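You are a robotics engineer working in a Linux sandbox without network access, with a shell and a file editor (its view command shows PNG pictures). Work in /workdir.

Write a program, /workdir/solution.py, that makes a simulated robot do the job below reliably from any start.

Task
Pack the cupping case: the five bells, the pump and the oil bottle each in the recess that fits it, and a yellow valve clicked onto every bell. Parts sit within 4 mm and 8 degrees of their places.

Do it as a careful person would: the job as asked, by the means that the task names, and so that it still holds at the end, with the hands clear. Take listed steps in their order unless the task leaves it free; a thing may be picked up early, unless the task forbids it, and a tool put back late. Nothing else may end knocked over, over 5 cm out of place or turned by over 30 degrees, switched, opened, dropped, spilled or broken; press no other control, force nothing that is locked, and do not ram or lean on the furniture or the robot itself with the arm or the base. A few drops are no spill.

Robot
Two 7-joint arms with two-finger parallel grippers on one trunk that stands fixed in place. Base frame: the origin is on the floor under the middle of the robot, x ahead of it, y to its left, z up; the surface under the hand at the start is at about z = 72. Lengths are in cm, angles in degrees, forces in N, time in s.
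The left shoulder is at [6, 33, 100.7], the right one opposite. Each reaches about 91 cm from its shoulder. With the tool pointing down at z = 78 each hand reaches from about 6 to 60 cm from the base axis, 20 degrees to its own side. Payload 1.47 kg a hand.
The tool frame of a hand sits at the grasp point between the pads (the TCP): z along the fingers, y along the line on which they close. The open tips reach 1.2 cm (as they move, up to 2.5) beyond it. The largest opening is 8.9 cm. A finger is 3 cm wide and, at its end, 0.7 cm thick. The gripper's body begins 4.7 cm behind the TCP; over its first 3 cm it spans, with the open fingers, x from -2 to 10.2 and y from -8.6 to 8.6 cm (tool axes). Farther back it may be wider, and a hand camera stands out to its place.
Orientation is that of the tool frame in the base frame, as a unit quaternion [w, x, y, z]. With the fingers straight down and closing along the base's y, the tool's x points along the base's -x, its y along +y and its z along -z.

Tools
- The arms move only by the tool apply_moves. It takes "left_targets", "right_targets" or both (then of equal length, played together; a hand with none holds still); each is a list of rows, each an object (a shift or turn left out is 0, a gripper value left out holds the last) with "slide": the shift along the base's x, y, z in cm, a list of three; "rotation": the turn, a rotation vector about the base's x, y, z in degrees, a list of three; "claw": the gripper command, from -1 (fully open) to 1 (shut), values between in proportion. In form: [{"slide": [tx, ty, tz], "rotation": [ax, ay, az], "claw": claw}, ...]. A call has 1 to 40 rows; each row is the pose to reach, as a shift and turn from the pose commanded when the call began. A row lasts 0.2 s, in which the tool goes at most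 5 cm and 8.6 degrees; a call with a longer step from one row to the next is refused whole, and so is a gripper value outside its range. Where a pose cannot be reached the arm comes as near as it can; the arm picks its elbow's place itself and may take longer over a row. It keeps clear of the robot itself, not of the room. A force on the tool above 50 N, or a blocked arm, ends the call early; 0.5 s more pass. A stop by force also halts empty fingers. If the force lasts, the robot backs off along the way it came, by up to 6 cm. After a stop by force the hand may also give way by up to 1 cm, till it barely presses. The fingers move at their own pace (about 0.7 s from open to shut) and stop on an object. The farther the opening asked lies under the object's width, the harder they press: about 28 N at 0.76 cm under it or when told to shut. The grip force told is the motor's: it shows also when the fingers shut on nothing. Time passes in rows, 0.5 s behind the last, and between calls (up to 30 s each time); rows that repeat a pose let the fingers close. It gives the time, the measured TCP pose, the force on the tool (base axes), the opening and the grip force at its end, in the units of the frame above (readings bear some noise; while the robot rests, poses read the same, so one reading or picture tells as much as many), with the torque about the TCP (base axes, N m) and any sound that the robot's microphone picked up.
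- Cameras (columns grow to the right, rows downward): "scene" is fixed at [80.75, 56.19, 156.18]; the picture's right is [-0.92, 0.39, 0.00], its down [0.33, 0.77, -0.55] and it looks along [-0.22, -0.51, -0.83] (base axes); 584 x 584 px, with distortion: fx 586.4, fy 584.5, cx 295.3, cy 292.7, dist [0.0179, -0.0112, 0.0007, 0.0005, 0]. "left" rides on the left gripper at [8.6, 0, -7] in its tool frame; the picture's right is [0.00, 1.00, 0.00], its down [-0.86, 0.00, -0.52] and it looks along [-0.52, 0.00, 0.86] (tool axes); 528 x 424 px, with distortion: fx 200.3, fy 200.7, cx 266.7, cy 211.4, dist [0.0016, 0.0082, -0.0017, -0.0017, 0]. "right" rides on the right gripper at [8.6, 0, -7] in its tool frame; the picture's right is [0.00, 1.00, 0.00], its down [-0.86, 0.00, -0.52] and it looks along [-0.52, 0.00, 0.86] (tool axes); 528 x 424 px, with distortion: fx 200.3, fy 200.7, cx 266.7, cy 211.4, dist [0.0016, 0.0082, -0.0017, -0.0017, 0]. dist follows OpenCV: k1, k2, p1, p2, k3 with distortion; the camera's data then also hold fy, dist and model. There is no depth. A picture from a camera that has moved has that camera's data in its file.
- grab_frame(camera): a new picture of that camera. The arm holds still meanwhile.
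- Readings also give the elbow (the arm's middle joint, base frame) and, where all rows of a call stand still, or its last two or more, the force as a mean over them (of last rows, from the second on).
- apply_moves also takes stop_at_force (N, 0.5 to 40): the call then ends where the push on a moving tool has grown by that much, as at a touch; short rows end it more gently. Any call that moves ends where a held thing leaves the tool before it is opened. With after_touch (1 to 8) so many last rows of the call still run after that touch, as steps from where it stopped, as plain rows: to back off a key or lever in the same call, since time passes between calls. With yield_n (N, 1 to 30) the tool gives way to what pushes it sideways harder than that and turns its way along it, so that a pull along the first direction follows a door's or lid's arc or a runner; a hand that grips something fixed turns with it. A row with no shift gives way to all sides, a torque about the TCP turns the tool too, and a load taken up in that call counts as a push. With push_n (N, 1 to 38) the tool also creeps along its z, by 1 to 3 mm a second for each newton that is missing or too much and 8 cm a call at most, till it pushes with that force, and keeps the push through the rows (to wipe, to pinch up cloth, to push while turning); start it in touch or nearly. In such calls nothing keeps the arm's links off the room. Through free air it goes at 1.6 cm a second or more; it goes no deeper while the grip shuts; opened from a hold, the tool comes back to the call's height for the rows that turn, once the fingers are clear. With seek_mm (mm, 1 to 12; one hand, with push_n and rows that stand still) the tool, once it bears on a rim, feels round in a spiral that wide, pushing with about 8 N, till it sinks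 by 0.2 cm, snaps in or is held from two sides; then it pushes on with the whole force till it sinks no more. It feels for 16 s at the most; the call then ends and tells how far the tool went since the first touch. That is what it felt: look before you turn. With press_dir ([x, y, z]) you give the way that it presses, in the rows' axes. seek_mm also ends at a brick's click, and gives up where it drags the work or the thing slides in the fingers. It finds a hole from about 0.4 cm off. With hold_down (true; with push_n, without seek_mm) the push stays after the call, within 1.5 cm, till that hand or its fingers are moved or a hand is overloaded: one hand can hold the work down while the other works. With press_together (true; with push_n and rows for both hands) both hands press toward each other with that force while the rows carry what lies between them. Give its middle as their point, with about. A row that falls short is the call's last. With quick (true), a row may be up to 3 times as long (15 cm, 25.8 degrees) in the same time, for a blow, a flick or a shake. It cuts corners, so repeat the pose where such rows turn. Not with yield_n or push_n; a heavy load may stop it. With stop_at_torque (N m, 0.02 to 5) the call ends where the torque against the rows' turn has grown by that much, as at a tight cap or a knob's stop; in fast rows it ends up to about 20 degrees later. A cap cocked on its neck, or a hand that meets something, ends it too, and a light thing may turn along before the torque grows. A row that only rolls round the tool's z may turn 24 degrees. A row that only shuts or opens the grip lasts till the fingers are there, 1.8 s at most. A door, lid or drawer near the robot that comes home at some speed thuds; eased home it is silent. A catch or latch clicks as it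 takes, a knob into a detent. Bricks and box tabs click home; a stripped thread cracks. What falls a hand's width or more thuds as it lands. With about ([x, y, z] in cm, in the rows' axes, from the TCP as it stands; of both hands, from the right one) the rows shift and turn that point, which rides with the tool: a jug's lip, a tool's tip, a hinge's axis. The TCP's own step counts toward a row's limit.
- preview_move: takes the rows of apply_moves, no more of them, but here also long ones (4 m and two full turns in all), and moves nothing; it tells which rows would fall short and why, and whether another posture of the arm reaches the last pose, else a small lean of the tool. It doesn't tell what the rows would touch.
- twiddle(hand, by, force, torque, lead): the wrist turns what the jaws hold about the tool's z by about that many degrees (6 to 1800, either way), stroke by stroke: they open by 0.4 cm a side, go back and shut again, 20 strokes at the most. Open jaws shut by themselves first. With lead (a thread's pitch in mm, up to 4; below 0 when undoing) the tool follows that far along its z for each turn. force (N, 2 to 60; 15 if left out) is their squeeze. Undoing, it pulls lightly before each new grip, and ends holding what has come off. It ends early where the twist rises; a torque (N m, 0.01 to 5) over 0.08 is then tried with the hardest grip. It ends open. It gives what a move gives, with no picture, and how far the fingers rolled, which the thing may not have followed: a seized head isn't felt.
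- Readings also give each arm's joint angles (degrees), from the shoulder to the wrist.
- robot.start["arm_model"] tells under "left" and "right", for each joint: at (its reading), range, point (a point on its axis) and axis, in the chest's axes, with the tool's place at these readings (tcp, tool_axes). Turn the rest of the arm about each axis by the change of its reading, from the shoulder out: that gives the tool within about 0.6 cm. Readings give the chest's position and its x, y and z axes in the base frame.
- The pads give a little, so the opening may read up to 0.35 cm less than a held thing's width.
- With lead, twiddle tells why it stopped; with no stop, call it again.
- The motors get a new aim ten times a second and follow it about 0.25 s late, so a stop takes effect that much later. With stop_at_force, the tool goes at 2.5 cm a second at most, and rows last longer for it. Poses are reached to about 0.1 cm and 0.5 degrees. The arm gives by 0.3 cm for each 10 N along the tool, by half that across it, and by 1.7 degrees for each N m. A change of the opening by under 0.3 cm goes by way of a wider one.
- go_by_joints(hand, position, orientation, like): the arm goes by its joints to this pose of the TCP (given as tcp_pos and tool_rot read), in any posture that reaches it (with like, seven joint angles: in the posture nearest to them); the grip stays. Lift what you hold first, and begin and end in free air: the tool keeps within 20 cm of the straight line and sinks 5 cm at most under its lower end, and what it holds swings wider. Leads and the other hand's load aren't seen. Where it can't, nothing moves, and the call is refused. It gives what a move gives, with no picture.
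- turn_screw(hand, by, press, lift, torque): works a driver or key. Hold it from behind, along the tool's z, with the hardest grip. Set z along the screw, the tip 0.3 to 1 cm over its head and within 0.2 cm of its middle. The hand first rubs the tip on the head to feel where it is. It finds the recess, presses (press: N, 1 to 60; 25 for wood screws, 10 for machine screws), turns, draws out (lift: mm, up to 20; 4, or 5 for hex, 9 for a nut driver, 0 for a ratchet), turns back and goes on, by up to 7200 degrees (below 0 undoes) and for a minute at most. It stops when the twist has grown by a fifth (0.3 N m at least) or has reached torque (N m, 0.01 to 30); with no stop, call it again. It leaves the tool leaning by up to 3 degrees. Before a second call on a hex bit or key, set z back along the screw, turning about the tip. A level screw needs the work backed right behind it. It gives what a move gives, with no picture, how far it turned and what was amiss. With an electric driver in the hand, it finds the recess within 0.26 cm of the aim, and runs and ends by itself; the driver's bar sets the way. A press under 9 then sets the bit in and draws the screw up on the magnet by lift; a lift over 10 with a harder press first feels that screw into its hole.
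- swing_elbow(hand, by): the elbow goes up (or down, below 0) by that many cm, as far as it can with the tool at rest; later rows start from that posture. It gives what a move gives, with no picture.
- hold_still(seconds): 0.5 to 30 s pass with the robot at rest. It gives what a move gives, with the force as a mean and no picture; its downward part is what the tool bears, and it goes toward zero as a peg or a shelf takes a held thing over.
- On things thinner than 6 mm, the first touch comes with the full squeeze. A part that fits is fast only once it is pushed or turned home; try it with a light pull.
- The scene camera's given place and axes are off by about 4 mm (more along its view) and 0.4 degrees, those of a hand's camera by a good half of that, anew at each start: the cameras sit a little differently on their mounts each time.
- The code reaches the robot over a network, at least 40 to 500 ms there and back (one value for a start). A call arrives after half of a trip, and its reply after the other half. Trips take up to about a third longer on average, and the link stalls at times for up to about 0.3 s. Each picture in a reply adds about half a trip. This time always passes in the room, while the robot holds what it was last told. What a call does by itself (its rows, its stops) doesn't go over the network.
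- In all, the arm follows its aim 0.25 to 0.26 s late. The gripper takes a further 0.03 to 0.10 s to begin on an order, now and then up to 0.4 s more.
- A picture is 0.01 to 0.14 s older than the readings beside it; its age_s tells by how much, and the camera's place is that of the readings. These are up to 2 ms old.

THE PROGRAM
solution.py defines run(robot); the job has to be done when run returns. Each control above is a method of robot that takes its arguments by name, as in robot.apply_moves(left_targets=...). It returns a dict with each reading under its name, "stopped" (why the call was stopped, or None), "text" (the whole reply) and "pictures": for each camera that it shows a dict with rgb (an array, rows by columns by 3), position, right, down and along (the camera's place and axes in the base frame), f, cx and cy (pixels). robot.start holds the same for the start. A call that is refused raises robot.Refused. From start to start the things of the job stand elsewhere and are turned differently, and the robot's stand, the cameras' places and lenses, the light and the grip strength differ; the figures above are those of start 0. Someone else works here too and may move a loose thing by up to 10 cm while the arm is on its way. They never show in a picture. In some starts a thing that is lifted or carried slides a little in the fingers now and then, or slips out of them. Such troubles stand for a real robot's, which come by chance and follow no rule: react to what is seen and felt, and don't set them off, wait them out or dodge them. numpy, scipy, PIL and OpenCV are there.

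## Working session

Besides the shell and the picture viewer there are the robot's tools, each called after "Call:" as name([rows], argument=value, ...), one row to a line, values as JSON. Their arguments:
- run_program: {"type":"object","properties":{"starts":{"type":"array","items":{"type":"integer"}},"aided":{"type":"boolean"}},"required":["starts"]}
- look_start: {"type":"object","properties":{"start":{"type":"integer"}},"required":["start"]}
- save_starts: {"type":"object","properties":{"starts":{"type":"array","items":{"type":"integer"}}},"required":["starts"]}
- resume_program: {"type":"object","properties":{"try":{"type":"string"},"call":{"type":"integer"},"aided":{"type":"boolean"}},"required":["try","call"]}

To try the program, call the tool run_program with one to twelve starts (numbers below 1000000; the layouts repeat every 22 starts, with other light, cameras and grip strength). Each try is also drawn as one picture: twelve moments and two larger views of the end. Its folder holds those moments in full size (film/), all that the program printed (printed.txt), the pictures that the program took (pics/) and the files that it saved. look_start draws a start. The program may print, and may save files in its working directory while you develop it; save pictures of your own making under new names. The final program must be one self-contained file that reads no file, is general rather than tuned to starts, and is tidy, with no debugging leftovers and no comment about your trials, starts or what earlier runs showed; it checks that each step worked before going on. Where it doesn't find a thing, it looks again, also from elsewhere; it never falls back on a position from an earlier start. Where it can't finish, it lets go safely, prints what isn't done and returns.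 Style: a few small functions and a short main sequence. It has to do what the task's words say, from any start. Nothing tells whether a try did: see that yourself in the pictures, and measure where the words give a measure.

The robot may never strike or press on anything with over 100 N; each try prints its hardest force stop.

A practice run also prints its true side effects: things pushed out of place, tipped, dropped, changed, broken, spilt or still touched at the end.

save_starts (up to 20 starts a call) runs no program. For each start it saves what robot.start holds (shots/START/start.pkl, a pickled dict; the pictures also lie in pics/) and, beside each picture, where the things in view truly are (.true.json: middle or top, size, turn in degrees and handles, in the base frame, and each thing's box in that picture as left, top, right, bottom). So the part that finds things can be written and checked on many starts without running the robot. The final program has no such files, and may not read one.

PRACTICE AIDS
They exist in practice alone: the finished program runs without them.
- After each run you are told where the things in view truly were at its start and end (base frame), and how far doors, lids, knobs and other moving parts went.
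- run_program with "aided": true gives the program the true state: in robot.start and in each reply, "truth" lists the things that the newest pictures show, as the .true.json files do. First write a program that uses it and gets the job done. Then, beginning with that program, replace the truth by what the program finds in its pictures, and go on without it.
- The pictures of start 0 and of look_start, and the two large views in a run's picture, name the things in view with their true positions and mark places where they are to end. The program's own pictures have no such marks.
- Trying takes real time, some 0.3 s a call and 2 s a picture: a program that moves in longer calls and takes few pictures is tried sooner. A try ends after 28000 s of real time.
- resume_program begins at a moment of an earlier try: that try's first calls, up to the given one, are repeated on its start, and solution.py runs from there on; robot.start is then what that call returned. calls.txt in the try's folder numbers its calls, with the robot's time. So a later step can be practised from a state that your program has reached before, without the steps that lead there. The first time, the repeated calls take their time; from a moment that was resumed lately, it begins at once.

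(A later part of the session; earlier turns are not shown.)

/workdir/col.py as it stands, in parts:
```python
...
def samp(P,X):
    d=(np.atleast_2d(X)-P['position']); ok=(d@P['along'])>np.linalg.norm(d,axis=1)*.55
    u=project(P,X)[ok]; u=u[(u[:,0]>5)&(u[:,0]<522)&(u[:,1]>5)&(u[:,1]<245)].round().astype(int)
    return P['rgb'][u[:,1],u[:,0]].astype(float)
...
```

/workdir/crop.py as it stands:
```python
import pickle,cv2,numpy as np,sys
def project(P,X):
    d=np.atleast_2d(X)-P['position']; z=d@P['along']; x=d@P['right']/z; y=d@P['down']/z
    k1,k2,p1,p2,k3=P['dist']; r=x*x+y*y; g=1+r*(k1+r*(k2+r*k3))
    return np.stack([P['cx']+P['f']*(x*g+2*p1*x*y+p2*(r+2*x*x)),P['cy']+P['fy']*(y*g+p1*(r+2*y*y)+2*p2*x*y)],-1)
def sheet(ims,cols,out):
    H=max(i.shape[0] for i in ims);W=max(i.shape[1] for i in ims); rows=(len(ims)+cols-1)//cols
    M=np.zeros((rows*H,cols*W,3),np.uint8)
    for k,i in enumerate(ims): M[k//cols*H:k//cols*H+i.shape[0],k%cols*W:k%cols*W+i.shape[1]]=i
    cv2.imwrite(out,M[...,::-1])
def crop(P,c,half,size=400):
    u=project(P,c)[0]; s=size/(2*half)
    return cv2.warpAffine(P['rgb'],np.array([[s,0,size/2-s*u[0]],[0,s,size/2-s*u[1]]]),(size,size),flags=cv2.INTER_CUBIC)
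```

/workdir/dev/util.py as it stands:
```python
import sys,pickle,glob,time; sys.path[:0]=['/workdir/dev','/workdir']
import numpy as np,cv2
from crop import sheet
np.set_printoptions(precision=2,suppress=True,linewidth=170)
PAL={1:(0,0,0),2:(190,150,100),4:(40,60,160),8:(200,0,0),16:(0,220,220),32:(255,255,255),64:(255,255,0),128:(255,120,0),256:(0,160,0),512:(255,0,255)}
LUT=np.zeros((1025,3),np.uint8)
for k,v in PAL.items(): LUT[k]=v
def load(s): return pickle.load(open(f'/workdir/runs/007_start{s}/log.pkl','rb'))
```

View /workdir/v/m1.png

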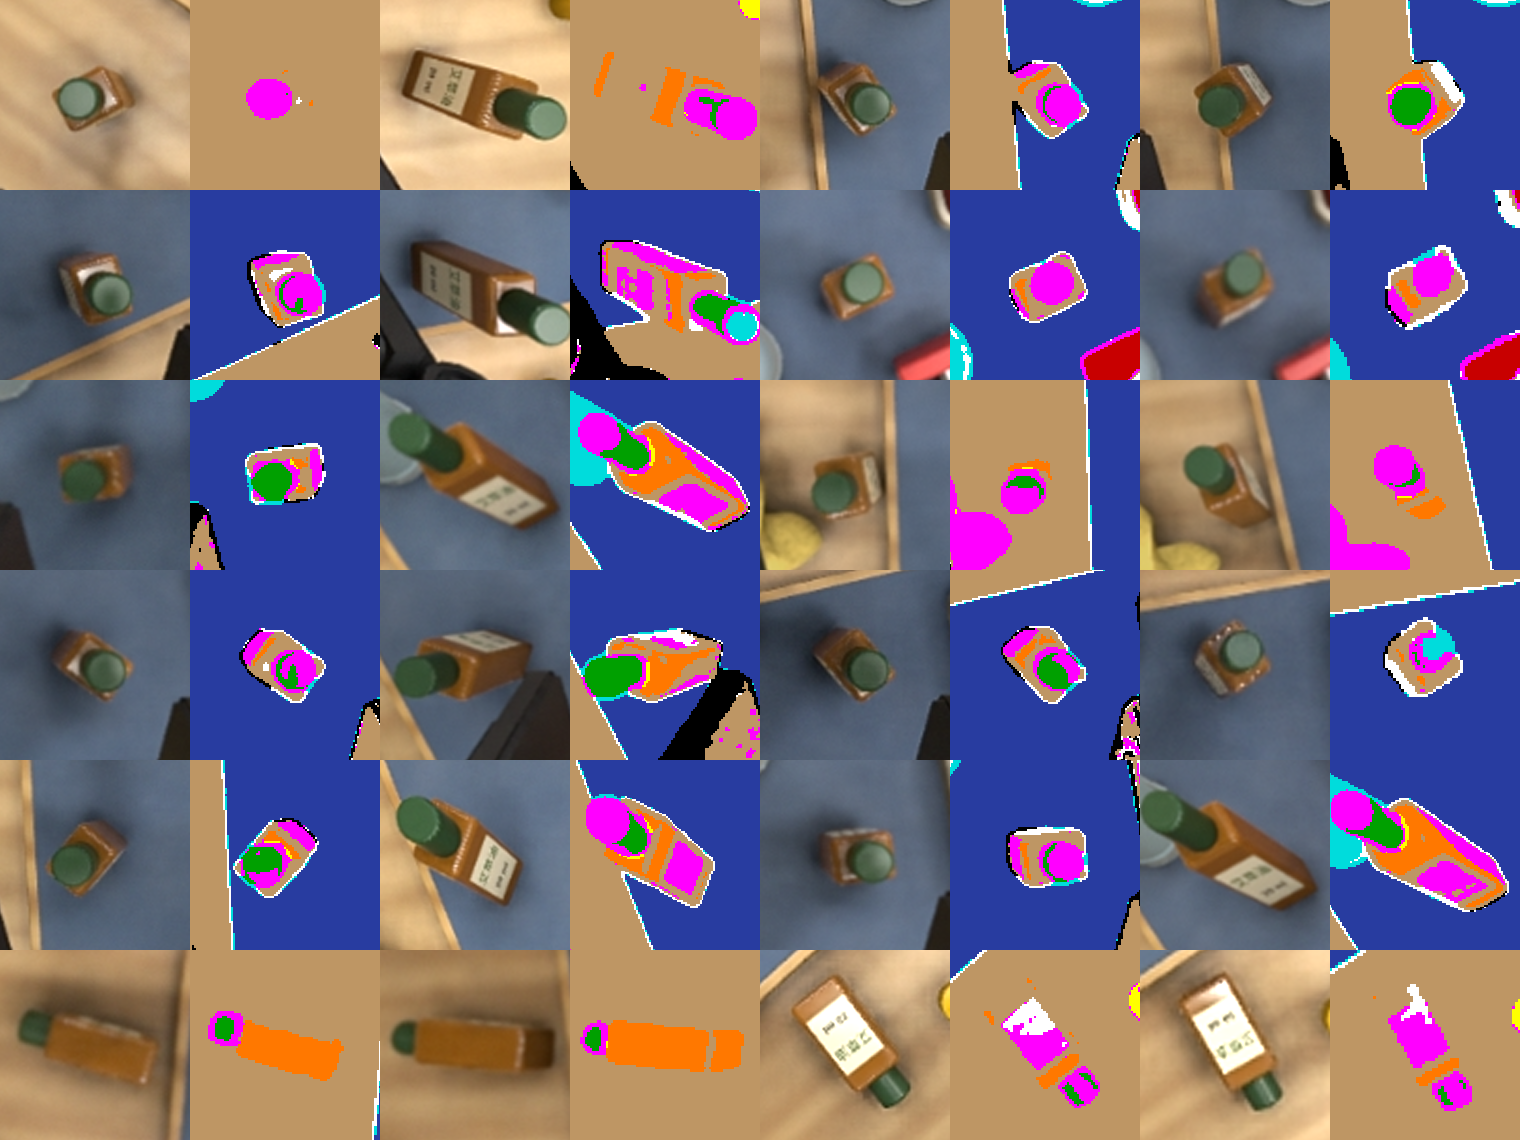

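```bash
cd /workdir && cat > dev/see.py <<'E'
import cv2
import numpy as np
from scipy import ndimage
from scipy.spatial.transform import Rotation

X, Y, UP = np.eye(3)
UNSEEN, WOOD, BLUE, RED, GLASS, WHITE, YELLOW, AMBER, GREEN, OTHER = (1 << k for k in range(10))
GROUND = WOOD | BLUE | RED
PALM_ROW = 366
TABLE = 72.0
CASE_HEIGHT = 3.4
ROUND_RECESSES = {5.8: (4.15, 8.93, 3.0), 5.1: (4.73, -0.5, 2.65), 4.4: (4.75, -9.45, 2.3), 3.7: (-3.0, 9.92, 1.95), 3.0: (-2.21, 2.97, 1.6)}
BOTTLE_RECESS, BARREL_SLOT, HANDLE_SLOT, CASE_TOP = (-1.81, -10.02, 1.16, 1.45), (-7.2, 0.25, 1.36, 6.9), (-7.2, -7.41, 2.45, 0.76), (0, 0, 10.5, 14)


def turn(axis, degrees):
    return Rotation.from_rotvec(np.multiply.outer(degrees, axis), degrees=True).as_matrix()


def pose(place=(0, 0, 0), axes=np.eye(3)):
    matrix = np.zeros(np.broadcast_shapes(np.shape(place)[:-1], np.shape(axes)[:-2]) + (4, 4))
    matrix[..., :3, :3], matrix[..., :3, 3], matrix[..., 3, 3] = axes, place, 1
    return matrix


def carry(at, points):
    return points @ np.swapaxes(at[..., :3, :3], -1, -2) + at[..., None, :3, 3]


def nudged(at, step):
    return pose(at[:3, 3] + step[:3], turn(step[3:], 1) @ at[:3, :3])


def grid(*axes):
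    return np.stack(np.meshgrid(*axes, indexing="ij"), -1)


def lathe(*rings):
    angles = np.radians(np.arange(0, 360, 15))
    return np.array([[(radius * np.cos(a), radius * np.sin(a), z) for a in angles] for z, radius in rings])


def block(half_x, half_y, low, high, corner=0.15):
    return lathe((low, corner), (high, corner)) + np.sign(lathe((0, 1), (0, 1)) @ turn(UP, 7).T) * [half_x - corner, half_y - corner, 0]


def tip_depth(opening):
    return np.sqrt(5.5 ** 2 - (opening / 2 - 0.9) ** 2) - 3.0


def finger(opening, side):
    section = [(0, 0, 1.5), (0.7, 0, 1.5), (1.3, 0.8, 1.5), (1.4, 2.4, 1.5), (1.5, 4.2, 1.5), (0, 4.2, 1.5)]
    return np.array([(s * half, side * (opening / 2 + out), tip_depth(opening) - back) for out, back, half in section for s in (-1, 1)])


def knuckle(opening, side):
    section = [(0, 4.2, 1.5), (1.5, 4.2, 1.5), (3.2, 5.3, 1.2), (4.8, 6.3, 1.0), (4.2, 7.8, 1.0), (-0.2, 7.8, 1.5)]
    return np.array([(s * half, side * (opening / 2 + out), tip_depth(opening) - back) for out, back, half in section for s in (-1, 1)])


def colour_gains(pictures):
    pixels = np.concatenate([p["rgb"][:240:3, ::3].reshape(-1, 3) for p in pictures]) + 1.0
    red, blue = np.log(pixels[:, ::2] / pixels[:, 1:2]).T
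    wood = np.median(pixels[(red > 0) & (red < 0.45) & (blue < -0.12) & (blue > -0.7)], 0)
    board = np.median(pixels[(blue - red > 0.1) & (blue > 0)], 0)
    return np.sqrt([190, 155, 110] / wood * [96, 110, 130] / board)


def label_colours(rgb):
    log = np.log(cv2.GaussianBlur(rgb, (0, 0), 0.7).clip(0) + 4)
    red, blue, light = log[..., 0] - log[..., 1], log[..., 2] - log[..., 1], log.max(2)
    rules = [
        (UNSEEN, light < 2.5),
        (GREEN, (red < 0) & (blue < -0.07) & (red + blue < -0.17)),
        (RED, (red > 0.42) & (blue > -0.3)),
        (AMBER, (red > 0.38) | (red > 0.29) & (light < 4.95)),
        (YELLOW, (red > 0.1) & (blue < -0.85)),
        (BLUE, (red < -0.03) & (blue > 0.095)),
        (GLASS, (red < -0.03) & (red > -0.25)),
        (WHITE, (abs(red) < 0.1) & (abs(blue) < 0.14)),
        (WOOD, (red > 0.08) & (abs(blue + 1.6 * red) < 0.22)),
    ]
    return np.select([rule for _, rule in rules], [name for name, _ in rules], OTHER).astype(np.uint16)


def hull_of(pixels):
    return cv2.convexHull(pixels.clip(-2000, 2000).round().astype(np.int32))


class View:
    """An undistorted, colour-labelled picture with its camera."""

    def __init__(self, camera, picture, gains, tool, opening):
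        self.camera = camera
        self.lens = np.array([[picture["f"], 0, picture["cx"]], [0, picture["fy"], picture["cy"]], [0, 0, 1]])
        maps = cv2.initUndistortRectifyMap(self.lens, np.array(picture["dist"]), None, self.lens, picture["rgb"].shape[1::-1], cv2.CV_32FC1)
        self.rgb = cv2.remap((picture["rgb"] * gains).astype(np.float32), *maps, cv2.INTER_CUBIC)
        self.nominal = pose(picture["position"], np.array([picture[k] for k in ("right", "down", "along")]).T)
        self.mount(np.zeros(6))
        self.labels = label_colours(self.rgb)
        self.labels[PALM_ROW:] = self.labels[0] = self.labels[:, [0, -1]] = UNSEEN
        self.tool, self.opening = tool, opening

    def hide_fingers(self):
        for piece in (finger, knuckle):
            for side in (-1, 1):
                outline = hull_of(self.project(carry(self.tool, piece(self.opening, side))))
                cv2.fillConvexPoly(self.labels, outline, UNSEEN)
                cv2.polylines(self.labels, [outline], True, UNSEEN, 4)

    def mount(self, error):
        at = self.nominal @ nudged(pose(), error)
        self.place, self.axes = at[:3, 3], at[:3, :3]

    def project(self, points):
        rays = (points - self.place) @ (self.axes @ self.lens.T)
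        return rays[..., :2] / np.maximum(rays[..., 2:], 0.01)

    def label_at(self, pixels):
        rows, columns = self.labels.shape
        return self.labels[(pixels[..., 1] + 0.5).clip(0, rows - 1).astype(int), (pixels[..., 0] + 0.5).clip(0, columns - 1).astype(int)]


def labels_at(views, points):
    return np.array([view.label_at(view.project(points)) for view in views])


def share(labels, colours):
    return ((labels & colours) > 0).sum(0) / ((labels != UNSEEN).sum(0) + 0.3)


def unit(vectors):
    return vectors / np.maximum(np.linalg.norm(vectors, axis=-1, keepdims=True), 1e-9)


def find_edges(view, points, normals, reach, colours=None):
    """Searches along each outline point's normal. Gives how far off the edge is (px), its px per cm of motion, and if found."""
    pixels = view.project(points)
    steps = np.arange(-reach - 3, reach + 3.1, 0.5)
    probes = (pixels[:, None] + steps[:, None] * normals[:, None]).astype(np.float32)
    slope = ndimage.gaussian_filter1d(cv2.remap(view.rgb, probes[..., 0], probes[..., 1], cv2.INTER_LINEAR), 1.5, 1, 1, mode="nearest") * 2
    labels = view.label_at(probes)
    within, beyond = [0] * 8 + [0.2] * 5, [0.2] * 5 + [0] * 8
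    near = lambda mask, side: ndimage.convolve1d((mask > 0) * 1.0, side, 1, mode="nearest")
    if colours is None:
        strength = (slope[..., 1] - slope[..., 0]) * (near(labels & RED, within) > 0.7) * (near(labels & (GLASS | YELLOW), beyond) < 0.5)
    else:
        strength = np.linalg.norm(slope, axis=2) * (near(labels & colours, within) - near(labels & colours, beyond))
    seen = ~ndimage.maximum_filter1d(labels == UNSEEN, 9, 1)
    score = np.sqrt(strength.clip(0)) * seen * np.exp(-0.5 * (steps / reach) ** 2)
    best = score[:, 6:-6].argmax(1) + 6
    before, peak, after = (strength[np.arange(len(best)), best + k] for k in (-1, 0, 1))
    offsets = steps[best] + (0.25 * (after - before) / np.maximum(2 * peak - before - after, 1e-6)).clip(-0.5, 0.5)
    rates = np.stack([((view.project(points + 0.01 * axis) - pixels) * normals).sum(1) * 100 for axis in np.eye(3)], 1)
    return offsets, rates, (score.max(1) > 0) & (peak > 3) & seen[np.arange(len(best)), best], seen[:, len(steps) // 2]


def levers(points, rates, pivot):
    return np.c_[rates, np.radians(np.cross(points - pivot, rates))]


def robust_step(rows, offsets, scale, prior, pull):
    """The step that best explains the offsets, outliers aside, against a prior that draws it toward pull."""
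    step, weights = np.zeros(len(pull)), np.ones(len(offsets))
    for spread in (4 * scale, 2 * scale, scale, scale):
        weights = 1 / (1 + ((offsets - rows @ step) / spread) ** 2)
        step = np.linalg.solve(rows.T * weights @ rows + prior, rows.T * weights @ offsets + prior @ pull)
    return step


def case_outline():
    """Points along the edges of the case's red top, each with its direction away from the red."""
    points, outward = [], []
    for x, y, radius in ROUND_RECESSES.values():
        ring = lathe((0, 1))[0]
        points += list([x, y, 0] + radius * ring)
        outward += list(-ring)
    for (x, y, *half), sense in ((BOTTLE_RECESS, -1), (BARREL_SLOT, -1), (HANDLE_SLOT, -1), (CASE_TOP, 1)):
        for normal in (X, Y, -X, -Y):
            along = np.cross(UP, normal)
            for t in np.linspace(-0.8, 0.8, 3 + int(2 * abs(along[:2]) @ half)):
                points.append([x, y, 0] + (normal + t * along) * [*half, 0])
                outward.append(sense * normal)
    return np.array(points), np.array(outward)


CASE_POINTS, CASE_OUTWARD = case_outline()


def case_edges(view, case, reach):
    points, outward = carry(case, CASE_POINTS), CASE_OUTWARD @ case[:3, :3].T
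    along = view.project(points + 0.01 * np.cross(UP, outward)) - view.project(points)
    offsets, rates, found, _ = find_edges(view, points, unit(along[:, ::-1] * [-1, 1]), reach)
    return points[found], rates[found], offsets[found]


def calibrate(views, case, mounts):
    """Fits the case's pose and both cameras' mounting errors to the case's edges."""
    prior = np.diag(1 / np.r_[1, 1, 0.5, 1e-3, 1e-3, 3, ([0.3] * 3 + [0.4] * 3) * 2] ** 2)
    for reach in (7, 5, 4, 3, 2, 2):
        rows, offsets = [], []
        for view in views:
            view.mount(mounts[view.camera])
            points, rates, found = case_edges(view, case, reach)
            own = -levers(points, rates, view.place).reshape(-1, 2, 3) @ view.axes
            rows.append(np.hstack([levers(points, rates, case[:3, 3])] + [own.reshape(-1, 6) * (name == view.camera) for name in mounts]))
            offsets.append(found)
        offsets = np.concatenate(offsets)
        step = robust_step(np.vstack(rows), offsets, reach / 5, prior, -np.r_[np.zeros(6), *mounts.values()])
        case = nudged(case, step[:6])
        mounts = {name: error + change for (name, error), change in zip(mounts.items(), step[6:].reshape(2, 6))}
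    for view in views:
        view.mount(mounts[view.camera])
    return case, mounts, (abs(offsets) < 0.7).sum()


CELL = 0.25
CORNER = np.array([20.0, -70.0])
PLAN = grid(np.arange(CORNER[0], 110, CELL), np.arange(CORNER[1], 70, CELL), [0.0])[:, :, 0]


def largest_patch(mask):
    patches, _ = ndimage.label(cv2.morphologyEx(mask.astype(np.uint8), cv2.MORPH_OPEN, np.ones((3, 3))))
    return np.argwhere(patches == np.bincount(patches[patches > 0], minlength=2).argmax()).astype(np.int32)


def rough_case(views):
    cells = largest_patch(share(labels_at(views, PLAN + UP * (TABLE + CASE_HEIGHT)), RED) > 0.5)
    middle, size, angle = cv2.minAreaRect(cells)
    heading = (angle + 90 * (size[0] > size[1]) + 90) % 180 - 90
    return pose([*(CORNER + np.array(middle) * CELL), TABLE + CASE_HEIGHT], turn(UP, heading))
E
cat >> dev/util.py <<'E'
def mkviews(L,S):
    g={cam:S.colour_gains([P for P in L if P['cam']==cam and P['tag'] in('survey','case')]) for cam in('left','right')}
    V=[]
    for P in L:
        if P['cam']=='scene': continue
        v=S.View(P['cam'],P,g[P['cam']],S.pose(*P['tool']),P['width']); v.tag=P['tag']; v.P=P; V.append(v)
    return V
def truths(L):
    T={}
    for P in L:
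        for t in P['truth']: T[(t['name'],tuple(t.get('centre',[0])))]=t
    return list(T.values())
STARTS=(0,3,4,6,9,11,17,18,27,31,36,37)
E
cat > dev/t3.py <<'E'
from util import *
import see
from see import *
ims=[]
for s in STARTS:
    L=load(s); V=mkviews(L,see); S=[v for v in V if v.tag=='survey']
    t=time.time(); c=rough_case(S); t1=time.time()
    case,m,n=calibrate(S,c,{'left':np.zeros(6),'right':np.zeros(6)}); t2=time.time()
    c2,m2,n2=calibrate(S,c@pose(axes=turn(UP,180)),{'left':np.zeros(6),'right':np.zeros(6)})
    print(s,c[:3,3],round(np.degrees(c[1,0]),1),case[:3,3],round(np.degrees(case[1,0]),2),n,n2,m['left'],m['right'],round(t1-t,2),round(t2-t1,2))
    v=S[2]; v.mount(m['left']); v.hide_fingers(); im=v.rgb.clip(0,255).astype(np.uint8); im[v.labels==1]+=60; ims.append(im[:372])
sheet(ims[:6],3,'/workdir/v/m1.png')
E
python dev/t3.py
```

```text
0 [72.38 11.12 75.4 ] 0.0 [72.42 11.01 75.48] 0.02 2451 908 [ 0.12  0.14  0.16 -0.06  0.21 -0.04] [ 0.03 -0.09 -0.16 -0.    0.11 -0.02] 0.06 0.07
3 [67.5   1.12 75.4 ] 0.0 [67.53  0.97 75.39] 0.01 2495 925 [ 0.05  0.01 -0.1   0.26 -0.05  0.27] [ 0.36  0.23 -0.21  0.12 -0.42 -0.1 ] 0.05 0.07
4 [67.5  -3.88 75.4 ] 0.0 [67.42 -3.97 75.57] 0.0 2447 878 [ 0.2   0.15  0.28  0.12  0.06 -0.08] [ 0.24  0.39 -0.05  0.08  0.08  0.3 ] 0.05 0.07
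6 [67.38 -3.75 75.4 ] 0.0 [67.52 -3.93 75.51] 0.04 2595 893 [-0.08 -0.09 -0.05  0.16  0.2   0.01] [ 0.04  0.02 -0.42  0.14  0.2   0.16] 0.05 0.07
9 [67.38  1.   75.4 ] 0.0 [67.51  1.   75.48] 0.03 2535 898 [-0.11  0.07 -0.38 -0.12  0.13 -0.15] [ 0.23  0.01 -0.68 -0.03  0.07 -0.06] 0.05 0.08
11 [67.38  1.   75.4 ] 0.0 [67.44  1.03 75.42] 0.07 2534 922 [ 0.34 -0.23 -0.32  0.36  0.18  0.08] [-0.16  0.02  0.51  0.45 -0.02 -0.43] 0.06 0.09
17 [67.5   1.25 75.4 ] 0.0 [67.54  0.98 75.38] 0.02 2516 914 [ 0.2   0.1   0.12  0.05  0.19 -0.01] [ 0.39  0.09  0.15 -0.02 -0.02 -0.04] 0.07 0.09
18 [67.75 -3.75 75.4 ] 0.0 [67.48 -3.89 75.54] 0.04 2449 889 [ 0.1   0.23  0.05 -0.1   0.19 -0.07] [ 0.26  0.08 -0.14  0.06 -0.13 -0.02] 0.07 0.09
27 [67.5   6.38 75.4 ] 0.0 [67.47  6.02 75.53] -0.01 2508 926 [ 0.23  0.04 -0.02 -0.1   0.25  0.18] [ 0.34  0.11 -0.03  0.13  0.08 -0.04] 0.07 0.09
31 [67.5   1.12 75.4 ] 0.0 [67.52  1.05 75.5 ] 0.05 2544 890 [-0.1   0.14 -0.18  0.19  0.14 -0.1 ] [ 0.29  0.34 -0.13  0.22  0.06 -0.41] 0.06 0.08
36 [67.5  6.  75.4] 0.0 [67.51  6.01 75.41] 0.01 2464 866 [ 0.25  0.13 -0.35  0.27  0.23 -0.03] [-0.02  0.05  0.23  0.18 -0.1  -0.27] 0.06 0.09
37 [67.5  6.  75.4] 0.0 [67.48  6.   75.38] 0.01 2455 880 [-0.03  0.09 -0.09  0.11  0.04  0.15] [-0.08  0.18 -0.15  0.22 -0.    0.  ] 0.07 0.09
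```

View /workdir/v/m1.png

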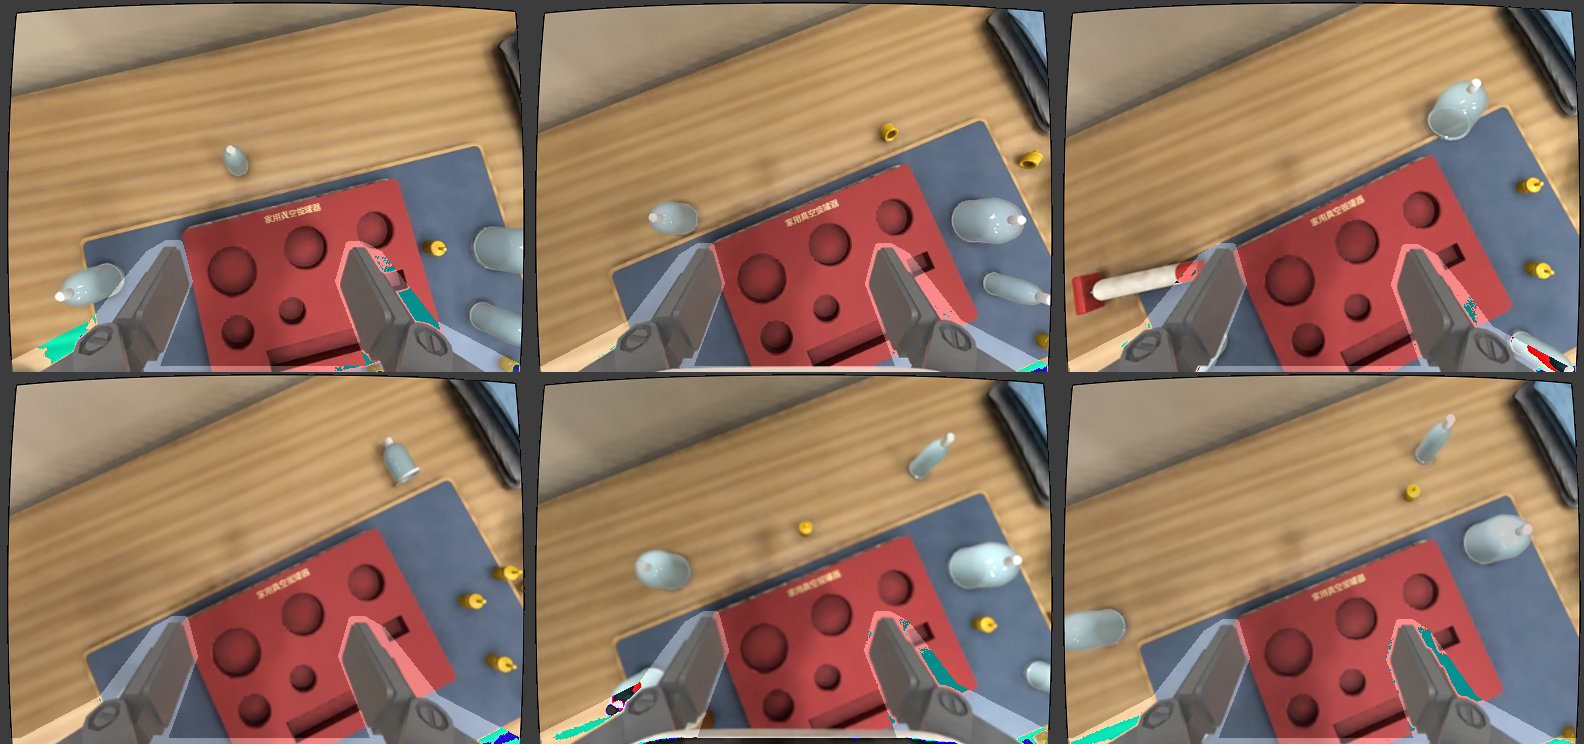

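```bash
cd /workdir && python - <<'E'
s=open('dev/see.py').read()
s=s.replace("np.r_[1, 1, 0.5, 1e-3, 1e-3, 3,","np.r_[1, 1, 1e-4, 1e-3, 1e-3, 3,").replace("CASE_HEIGHT = 3.4","CASE_HEIGHT = 3.45")
s=s.replace("""        self.tool, self.opening = tool, opening

    def hide_fingers(self):
        for piece in (finger, knuckle):
            for side in (-1, 1):
                outline = hull_of(self.project(carry(self.tool, piece(self.opening, side))))
                cv2.fillConvexPoly(self.labels, outline, UNSEEN)
                cv2.polylines(self.labels, [outline], True, UNSEEN, 4)
""","""        fingers = np.zeros(self.labels.shape, np.uint8)
        for piece in (finger, knuckle):
            for side in (-1, 1):
                cv2.fillConvexPoly(fingers, hull_of(self.project(carry(tool, piece(opening, side)))), 1)
        self.labels[(cv2.dilate(fingers, np.ones((17, 17))) > 0) & (self.rgb.max(2) < 75)] = UNSEEN
""")
s+='''

class Kind:
    """A kind of part: convex coloured pieces about its middle, with z along its axis."""

    def __init__(self, name, pieces):
        self.name, self.pieces = name, pieces


def bell(width):
    radius, wall = width / 2, width / 2 - 0.08
    dome = [(2.35 - wall * (1 - np.sin(a)), wall * np.cos(a)) for a in np.linspace(0, np.arccos(0.5 / wall), 6)]
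    return Kind(f"{width} cm bell", [(GLASS | WHITE, lathe((-3.2, radius), (-2.85, radius))), (GLASS | WHITE, lathe((-2.85, wall), *dome)), (WHITE, lathe((2.3, 0.5), (3.2, 0.5)))])


BELLS = {width: bell(width) for width in ROUND_RECESSES}
VALVE = Kind("valve", [(YELLOW, lathe((-1.25, 0.95), (0.3, 0.95), (0.45, 0.75))), (YELLOW, lathe((0.45, 0.2), (1.1, 0.28), (1.25, 0.2)))])
BOTTLE = Kind("oil bottle", [(AMBER, block(1.35, 1.05, -3.25, 1.8)), (GREEN, lathe((1.8, 0.8), (3.25, 0.8)))])
PUMP = Kind("pump", [(RED, lathe((-7.5, 0.9), (-5.7, 1.1))), (WHITE, lathe((-5.7, 1.25), (4.2, 1.25))), (RED, block(2.3, 0.6, 6.2, 7.5))])


def outline(view, points):
    """Evenly spread points on a convex piece's outline in a view, with their outward normals."""
    pixels = view.project(points)
    corners = cv2.convexHull(pixels.astype(np.float32), returnPoints=False)[:, 0]
    corners = np.r_[corners, corners[0]]
    sides = np.diff(pixels[corners], axis=0)
    way = np.r_[0, np.linalg.norm(sides, axis=1).cumsum()]
    marks = np.linspace(0, len(sides), int(np.clip(way[-1] / 3, 12, 70)), endpoint=False) * way[-1] / len(sides)
    side = np.searchsorted(way, marks, "right") - 1
    return np.stack([np.interp(marks, way, c) for c in points[corners].T], 1), unit(sides[side][:, ::-1] * [1, -1])


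def part_edges(view, kind, at, reach):
    found = []
    for colours, rings in kind.pieces:
        points, normals = outline(view, carry(at, rings.reshape(-1, 3)))
        found.append((points, *find_edges(view, points, normals, reach, colours)))
    return [np.concatenate(column) for column in zip(*found)]


def in_sight(view, at):
    return (at[:3, 3] - view.place) @ view.axes[:, 2] > 5 and (abs(view.project(at[:3, 3]) - [264, 185]) < [255, 180]).all()


def fit(views, kind, start, spread, reaches=(0.6, 0.4, 0.25, 0.15, 0.15), frame=np.eye(3)):
    """Moves a part from start (trusted to spread: cm and degrees along frame's axes) till its outline lies on the edges seen."""
    axes = np.kron(np.eye(2), frame)
    prior = axes / np.square(spread) @ axes.T * 4
    at, moved = start, np.zeros(6)
    views = [view for view in views if in_sight(view, at)]
    for reach in reaches if views else ():
        rows, offsets = [], []
        for view in views:
            pixels = max(2, round(reach * view.lens[0, 0] / ((at[:3, 3] - view.place) @ view.axes[:, 2])))
            points, off, rates, found, seen = part_edges(view, kind, at, pixels)
            rows.append(levers(points, rates, at[:3, 3])[found])
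            offsets.append(off[found])
        step = robust_step(np.vstack(rows), np.concatenate(offsets), 4 * reach, prior, -moved)
        at, moved = nudged(at, step), moved + step
    return at
'''
open('dev/see.py','w').write(s)
E
cat >> dev/util.py <<'E'
def kind_of(t,S):
    n=t['name']
    return S.BELLS[t['size'][0]] if 'bell' in n else S.VALVE if 'valve' in n else S.BOTTLE if 'bottle' in n else S.PUMP if 'pump' in n else None
def draw(v,S,kind,at,size=300,half=None,lab=False):
    c=at[:3,3]; H=np.ptp(np.concatenate([p.reshape(-1,3) for _,p in kind.pieces]),axis=0).max()
    u=v.project(c); k=size/(1.45*H*200/((c-v.place)@v.axes[:,2])); M=np.array([[k,0,size/2-k*u[0]],[0,k,size/2-k*u[1]]])
    im=cv2.warpAffine(v.rgb,M,(size,size),flags=cv2.INTER_CUBIC).clip(0,255).astype(np.uint8) if not lab else cv2.warpAffine(LUT[v.labels],M,(size,size),flags=0)
    for col,r in kind.pieces:
        p,n=S.outline(v,S.carry(at,r.reshape(-1,3)))
        off,_,f,_=S.find_edges(v,p,n,2,col)
        for q,o,ff,nn in zip(v.project(p),off,f,n):
            cv2.circle(im,tuple(((M@[*q,1])*8).round().astype(int)),8,(255,0,255) if not lab else (128,0,128),-1,16,3)
            if ff: cv2.circle(im,tuple(((M@[*(q+o*nn),1])*8).round().astype(int)),6,(0,255,0),-1,16,3)
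    return im
def calib(V,S,tags=('survey','case')):
    C=[v for v in V if v.tag in tags]
    case,m,n=S.calibrate(C,S.rough_case(C),{'left':np.zeros(6),'right':np.zeros(6)})
    for v in V: v.mount(m[v.camera])
    return case
def best_from_truth(V,S,t):
    kind=kind_of(t,S); c=np.array(t['centre']); best=None
    V=sorted([v for v in V if S.in_sight(v,S.pose(c))],key=lambda v:np.linalg.norm(v.place-c))[:5]
    if kind is S.PUMP: H=[S.turn(S.UP,t['yaw']+a)@S.turn(S.Y,90)@S.turn(S.UP,90) for a in (0,180)]
    elif t['tilt']<30: H=[S.turn(S.UP,t['yaw'])]
    else: H=[S.turn(S.UP,a)@S.turn(S.Y,t['tilt'])@S.turn(S.UP,r) for a in range(0,360,30) for r in ((0,90) if kind is S.BOTTLE else (0,))]
    for R in H:
        at=S.fit(V,kind,S.pose(c,R),[1,1,1,30,30,30])
        E=[S.part_edges(v,kind,at,2) for v in V]; sc=sum((e[3]&(abs(e[1])<1)).sum() for e in E)
        if best is None or sc>best[0]: best=sc,at
    return kind,best[1],V
E
cat > dev/t4.py <<'E'
from util import *
import see
from see import *
L=pickle.load(open('/workdir/runs/005_start1/log.pkl','rb')); V=mkviews(L,see); calib(V,see); ims=[]
for t in truths(L):
    if not kind_of(t,see): continue
    kind,at,W=best_from_truth(V,see,t)
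    print(t['name'],at[:3,3]-t['centre'],round(np.degrees(np.arccos(at[2,2])),1),t['tilt'])
    ims.append(draw(W[0],see,kind,at,390))
sheet(ims,4,'/workdir/v/m1.png')
E
python dev/t4.py
```

```text
largest cupping bell [-0.02 -0.02  0.21] 0.3 0
large cupping bell [-0.06 -0.06  0.03] 9.8 11
medium cupping bell [-0.03 -0.08 -0.1 ] 92.4 91
small cupping bell [-0.05 -0.03 -0.17] 0.2 0
smallest cupping bell [ 0.02 -0.14 -0.13] 92.6 91
cupping pump [-0.   -0.02  0.1 ] 86.3 5
mugwort oil bottle [-0.09 -0.12 -0.04] 88.6 90
cupping valve [-0.   -0.04  0.01] 1.2 0
cupping valve [ 0.01 -0.03  0.09] 0.9 0
cupping valve [-0.04 -0.06  0.03] 1.7 0
cupping valve [-0.08 -0.03  0.02] 90.6 90
cupping valve [-0.02 -0.01  0.03] 6.1 0
```

View /workdir/v/m1.png

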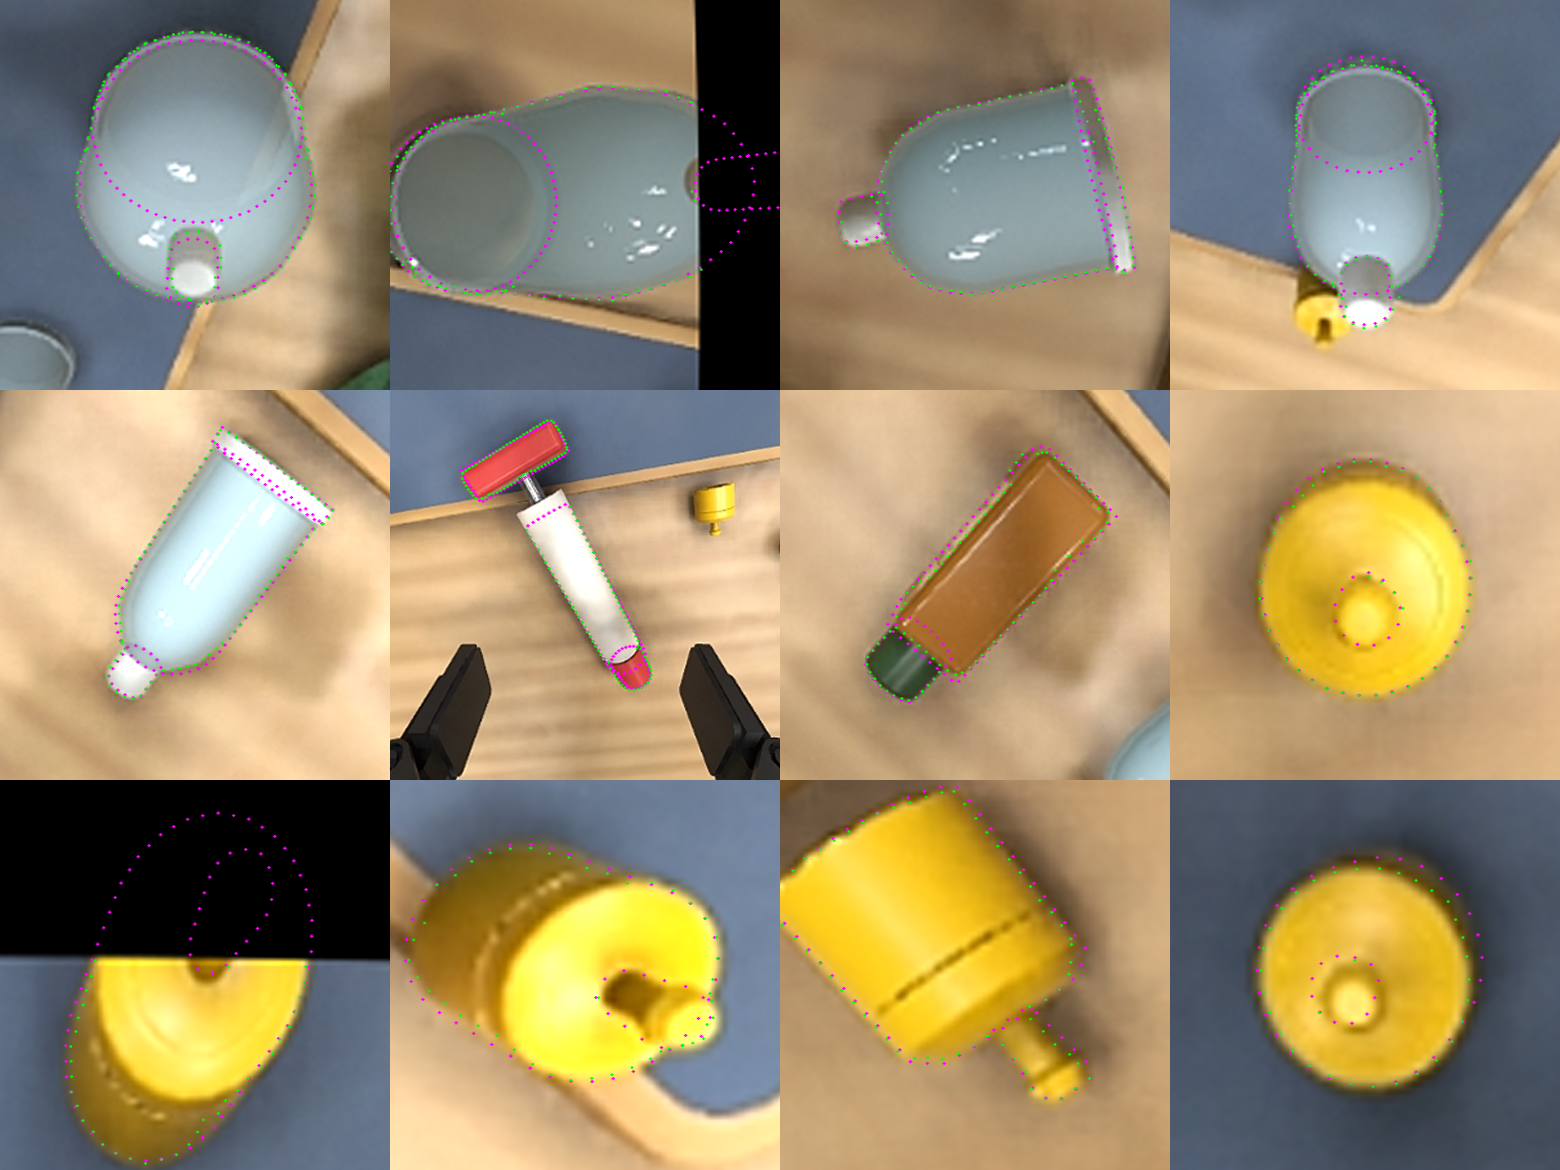

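```bash
cd /workdir && python - <<'E'
s=open('dev/see.py').read()
s=s.replace("""        strength = np.linalg.norm(slope, axis=2) * (near""","""        if colours in HUES:
            hue = unit(np.array(HUES[colours], float))
            slope = slope - 0.85 * (slope @ hue)[..., None] * hue
        strength = np.linalg.norm(slope, axis=2) * (near""")
s=s.replace("PALM_ROW = 366","HUES = {YELLOW: (200, 155, 20)}\nPALM_ROW = 366")
open('dev/see.py','w').write(s)
E
cat > dev/t5.py <<'E'
from util import *
import see
from see import *
from scipy.optimize import least_squares
def mk(p):
    K={}
    for w in ROUND_RECESSES:
        r=w/2+p['lip']; wall=w/2-p['wall']; top=p['top']+p['topk']*(w-4.4); h=p['dh']+p['dk']*wall
        dome=[(top-h*(1-np.sin(a)/np.sin(np.arccos(.5/wall))),wall*np.cos(a)) for a in np.linspace(0,np.arccos(.5/wall),6)]
        K[f'{w} cm bell']=[(GLASS|WHITE,lathe((-3.2+p['foot'],r),(p['liph'],r))),(GLASS|WHITE,lathe((p['liph'],wall+p['taper']),*dome)),(WHITE,lathe((p['n0'],p['nr']),(p['n1'],p['nr1'])))]
    K['valve']=[(YELLOW,lathe((-1.25,p['vr0']),(p['v1'],p['vr']),(p['v2'],p['vr2']))),(YELLOW,lathe((.45,p['sr0']),(1.08,p['sr']),(p['s1'],.2)))]
    K['oil bottle']=[(AMBER,block(p['bx'],p['by'],p['b0'],p['b1'])),(GREEN,lathe((p['c0'],p['cr']),(p['c1'],p['cr'])))]
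    K['pump']=[(RED,lathe((-7.5,p['t0']),(p['t1z'],p['t1']))),(WHITE,lathe((p['w0'],p['wr']),(p['w1'],p['wr']))),(RED,block(p['hx'],p['hy'],p['h0'],p['h1']))]
    return K
p=dict(lip=0,wall=.08,top=2.3,topk=0,dh=0,dk=.93,foot=0,liph=-2.85,taper=0,n0=2.25,nr=.5,n1=3.2,nr1=.5,vr0=.95,v1=.3,vr=.95,v2=.45,vr2=.75,sr0=.2,sr=.28,s1=1.25,bx=1.35,by=1.05,b0=-3.25,b1=1.8,c0=1.8,cr=.8,c1=3.25,t0=.9,t1z=-5.7,t1=1.1,w0=-5.7,wr=1.25,w1=4.7,hx=2.3,hy=.6,h0=6.2,h1=7.5)
def install(p):
    K=mk(p)
    for k in [*BELLS.values(),VALVE,BOTTLE,PUMP]: k.pieces=K[k.name]
install(p); parts=[]
for L in [pickle.load(open('/workdir/runs/005_start1/log.pkl','rb'))]+[load(s) for s in (0,4,6,11,17,18,36,37)]:
    V=mkviews(L,see); calib(V,see)
    for t in truths(L):
        if kind_of(t,see):
            kind,at,W=best_from_truth(V,see,t)
            if np.linalg.norm(at[:3,3]-t['centre'])<.5: parts.append([t,kind,at,W[:4]])
            else: print('bad',t,at[:3,3])
    del L
    for v in V: v.P=None
names=list(p); x=np.array([p[k] for k in names],float); x0=x.copy()
for it in range(4):
    obs=[]
    for q in parts:
        t,kind,at,W=q
        if t['tilt']==0 and kind is not PUMP:
            z=round(t['foot_top_z'][0],1)+t['size'][2]/2; at=pose([*at[:2,3],z],turn(UP,t['yaw'])); sp=[1,1,1e-3,1e-2,1e-2,10]
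        else: at=pose(t['centre'],at[:3,:3]); sp=[.03]*3+[10]*3
        q[2]=at=fit(W,kind,at,sp,(.2,.15,.15))
        for v in W:
            for j,(col,r) in enumerate(kind.pieces):
                P,n=outline(v,carry(at,r.reshape(-1,3))); off,_,f,_=find_edges(v,P,n,3,col)
                if f.any(): obs.append((kind.name,j,v,at,n[f],((v.project(P)*n).sum(1)+off)[f]))
    def res(x):
        K=mk(dict(zip(names,x)))
        return np.concatenate([e-(n@v.project(carry(at,K[k][j][1].reshape(-1,3))).T).max(1) for k,j,v,at,n,e in obs])
    r=res(x); J=np.stack([(r-res(x+.01*d))*100 for d in np.eye(len(x))],1)
    x=x+robust_step(J,r,.5,np.eye(len(x))*100,x0-x); install(dict(zip(names,x)))
    print(len(r),np.median(abs(r)))
print(dict(zip(names,map(float,x.round(2)))))
E
time python dev/t5.py
```

```text
26960 0.7194156323799348
27367 0.47755802924555724
27495 0.43268699433273383
28010 0.4202006302094503
{'lip': 0.03, 'wall': 0.08, 'top': 2.24, 'topk': 0.19, 'dh': 0.49, 'dk': 0.78, 'foot': 0.99, 'liph': -3.08, 'taper': 0.09, 'n0': 2.25, 'nr': 0.53, 'n1': 3.13, 'nr1': 0.49, 'vr0': 0.88, 'v1': 0.14, 'vr': 0.92, 'v2': 0.4, 'vr2': 0.8, 'sr0': 0.12, 'sr': 0.69, 's1': 1.22, 'bx': 1.27, 'by': 0.96, 'b0': -3.13, 'b1': 1.68, 'c0': 1.85, 'cr': 0.79, 'c1': 3.25, 't0': 1.11, 't1z': -5.27, 't1': 1.25, 'w0': -5.71, 'wr': 1.27, 'w1': 5.0, 'hx': 2.23, 'hy': 1.07, 'h0': 6.32, 'h1': 7.46}
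real	0m26.654s
user	0m27.090s
sys	0m0.879s
```

```bash
cd /workdir && python - <<'E'
s=open('dev/see.py').read()
a=s.index("def part_edges"); b=s.index("def in_sight")
s=s[:a]+'''def outlines(view, kind, at):
    """Each piece's outline, less what lies within a piece of the same colour."""
    pieces = [(colours, *outline(view, carry(at, rings.reshape(-1, 3)))) for colours, rings in kind.pieces]
    for colours, points, normals in pieces:
        free = np.ones(len(points), bool)
        for other_colours, others, sides in pieces:
            if other_colours == colours and others is not points:
                free &= (view.project(points) @ sides.T - (view.project(others) * sides).sum(1)).max(1) > 0
        if free.any():
            yield colours, points[free], normals[free]


def part_edges(view, kind, at, reach):
    found = [(points, *find_edges(view, points, normals, reach, colours)) for colours, points, normals in outlines(view, kind, at)]
    return [np.concatenate(column) for column in zip(*found)]


'''+s[b:]
open('dev/see.py','w').write(s)
s=open('dev/t5.py').read()
s=s.replace("""            for j,(col,r) in enumerate(kind.pieces):
                P,n=outline(v,carry(at,r.reshape(-1,3))); off""","""            O=list(outlines(v,kind,at))
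            for j,(col,P,n) in enumerate(O if len(O)==len(kind.pieces) else []):
                off""").replace("robust_step(J,r,.5,","robust_step(J,r,.4,").replace("range(4):\n    obs","range(6):\n    obs")
s+='''
ims=[]
for t,kind,at,W in parts:
    if kind is PUMP: ims+=[draw(v,see,kind,at,390) for v in W[1:3]]
sheet(ims[:12],4,'/workdir/v/m1.png')
'''
open('dev/t5.py','w').write(s)
s=open('dev/util.py').read()
s=s.replace("""    for col,r in kind.pieces:
        p,n=S.outline(v,S.carry(at,r.reshape(-1,3)))
""","""    for col,p,n in S.outlines(v,kind,at):
""")
open('dev/util.py','w').write(s)
E
time python dev/t5.py
```

```text
18313 0.5597620754287504
18285 0.41035506150331
18353 0.3816436193650645
18387 0.37263688467083966
18387 0.3671451856728538
18401 0.36814557761442757
{'lip': 0.03, 'wall': 0.08, 'top': 2.25, 'topk': 0.2, 'dh': 0.42, 'dk': 0.81, 'foot': 0.11, 'liph': -2.73, 'taper': -0.06, 'n0': 2.25, 'nr': 0.53, 'n1': 3.13, 'nr1': 0.49, 'vr0': 0.89, 'v1': 0.22, 'vr': 0.91, 'v2': 0.45, 'vr2': 0.7, 'sr0': 0.19, 'sr': 0.24, 's1': 1.14, 'bx': 1.27, 'by': 0.96, 'b0': -3.13, 'b1': 1.7, 'c0': 1.84, 'cr': 0.79, 'c1': 3.25, 't0': 1.1, 't1z': -5.26, 't1': 1.28, 'w0': -5.7, 'wr': 1.27, 'w1': 5.01, 'hx': 2.24, 'hy': 1.08, 'h0': 6.33, 'h1': 7.46}
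real	0m28.242s
user	0m29.161s
sys	0m0.807s
```

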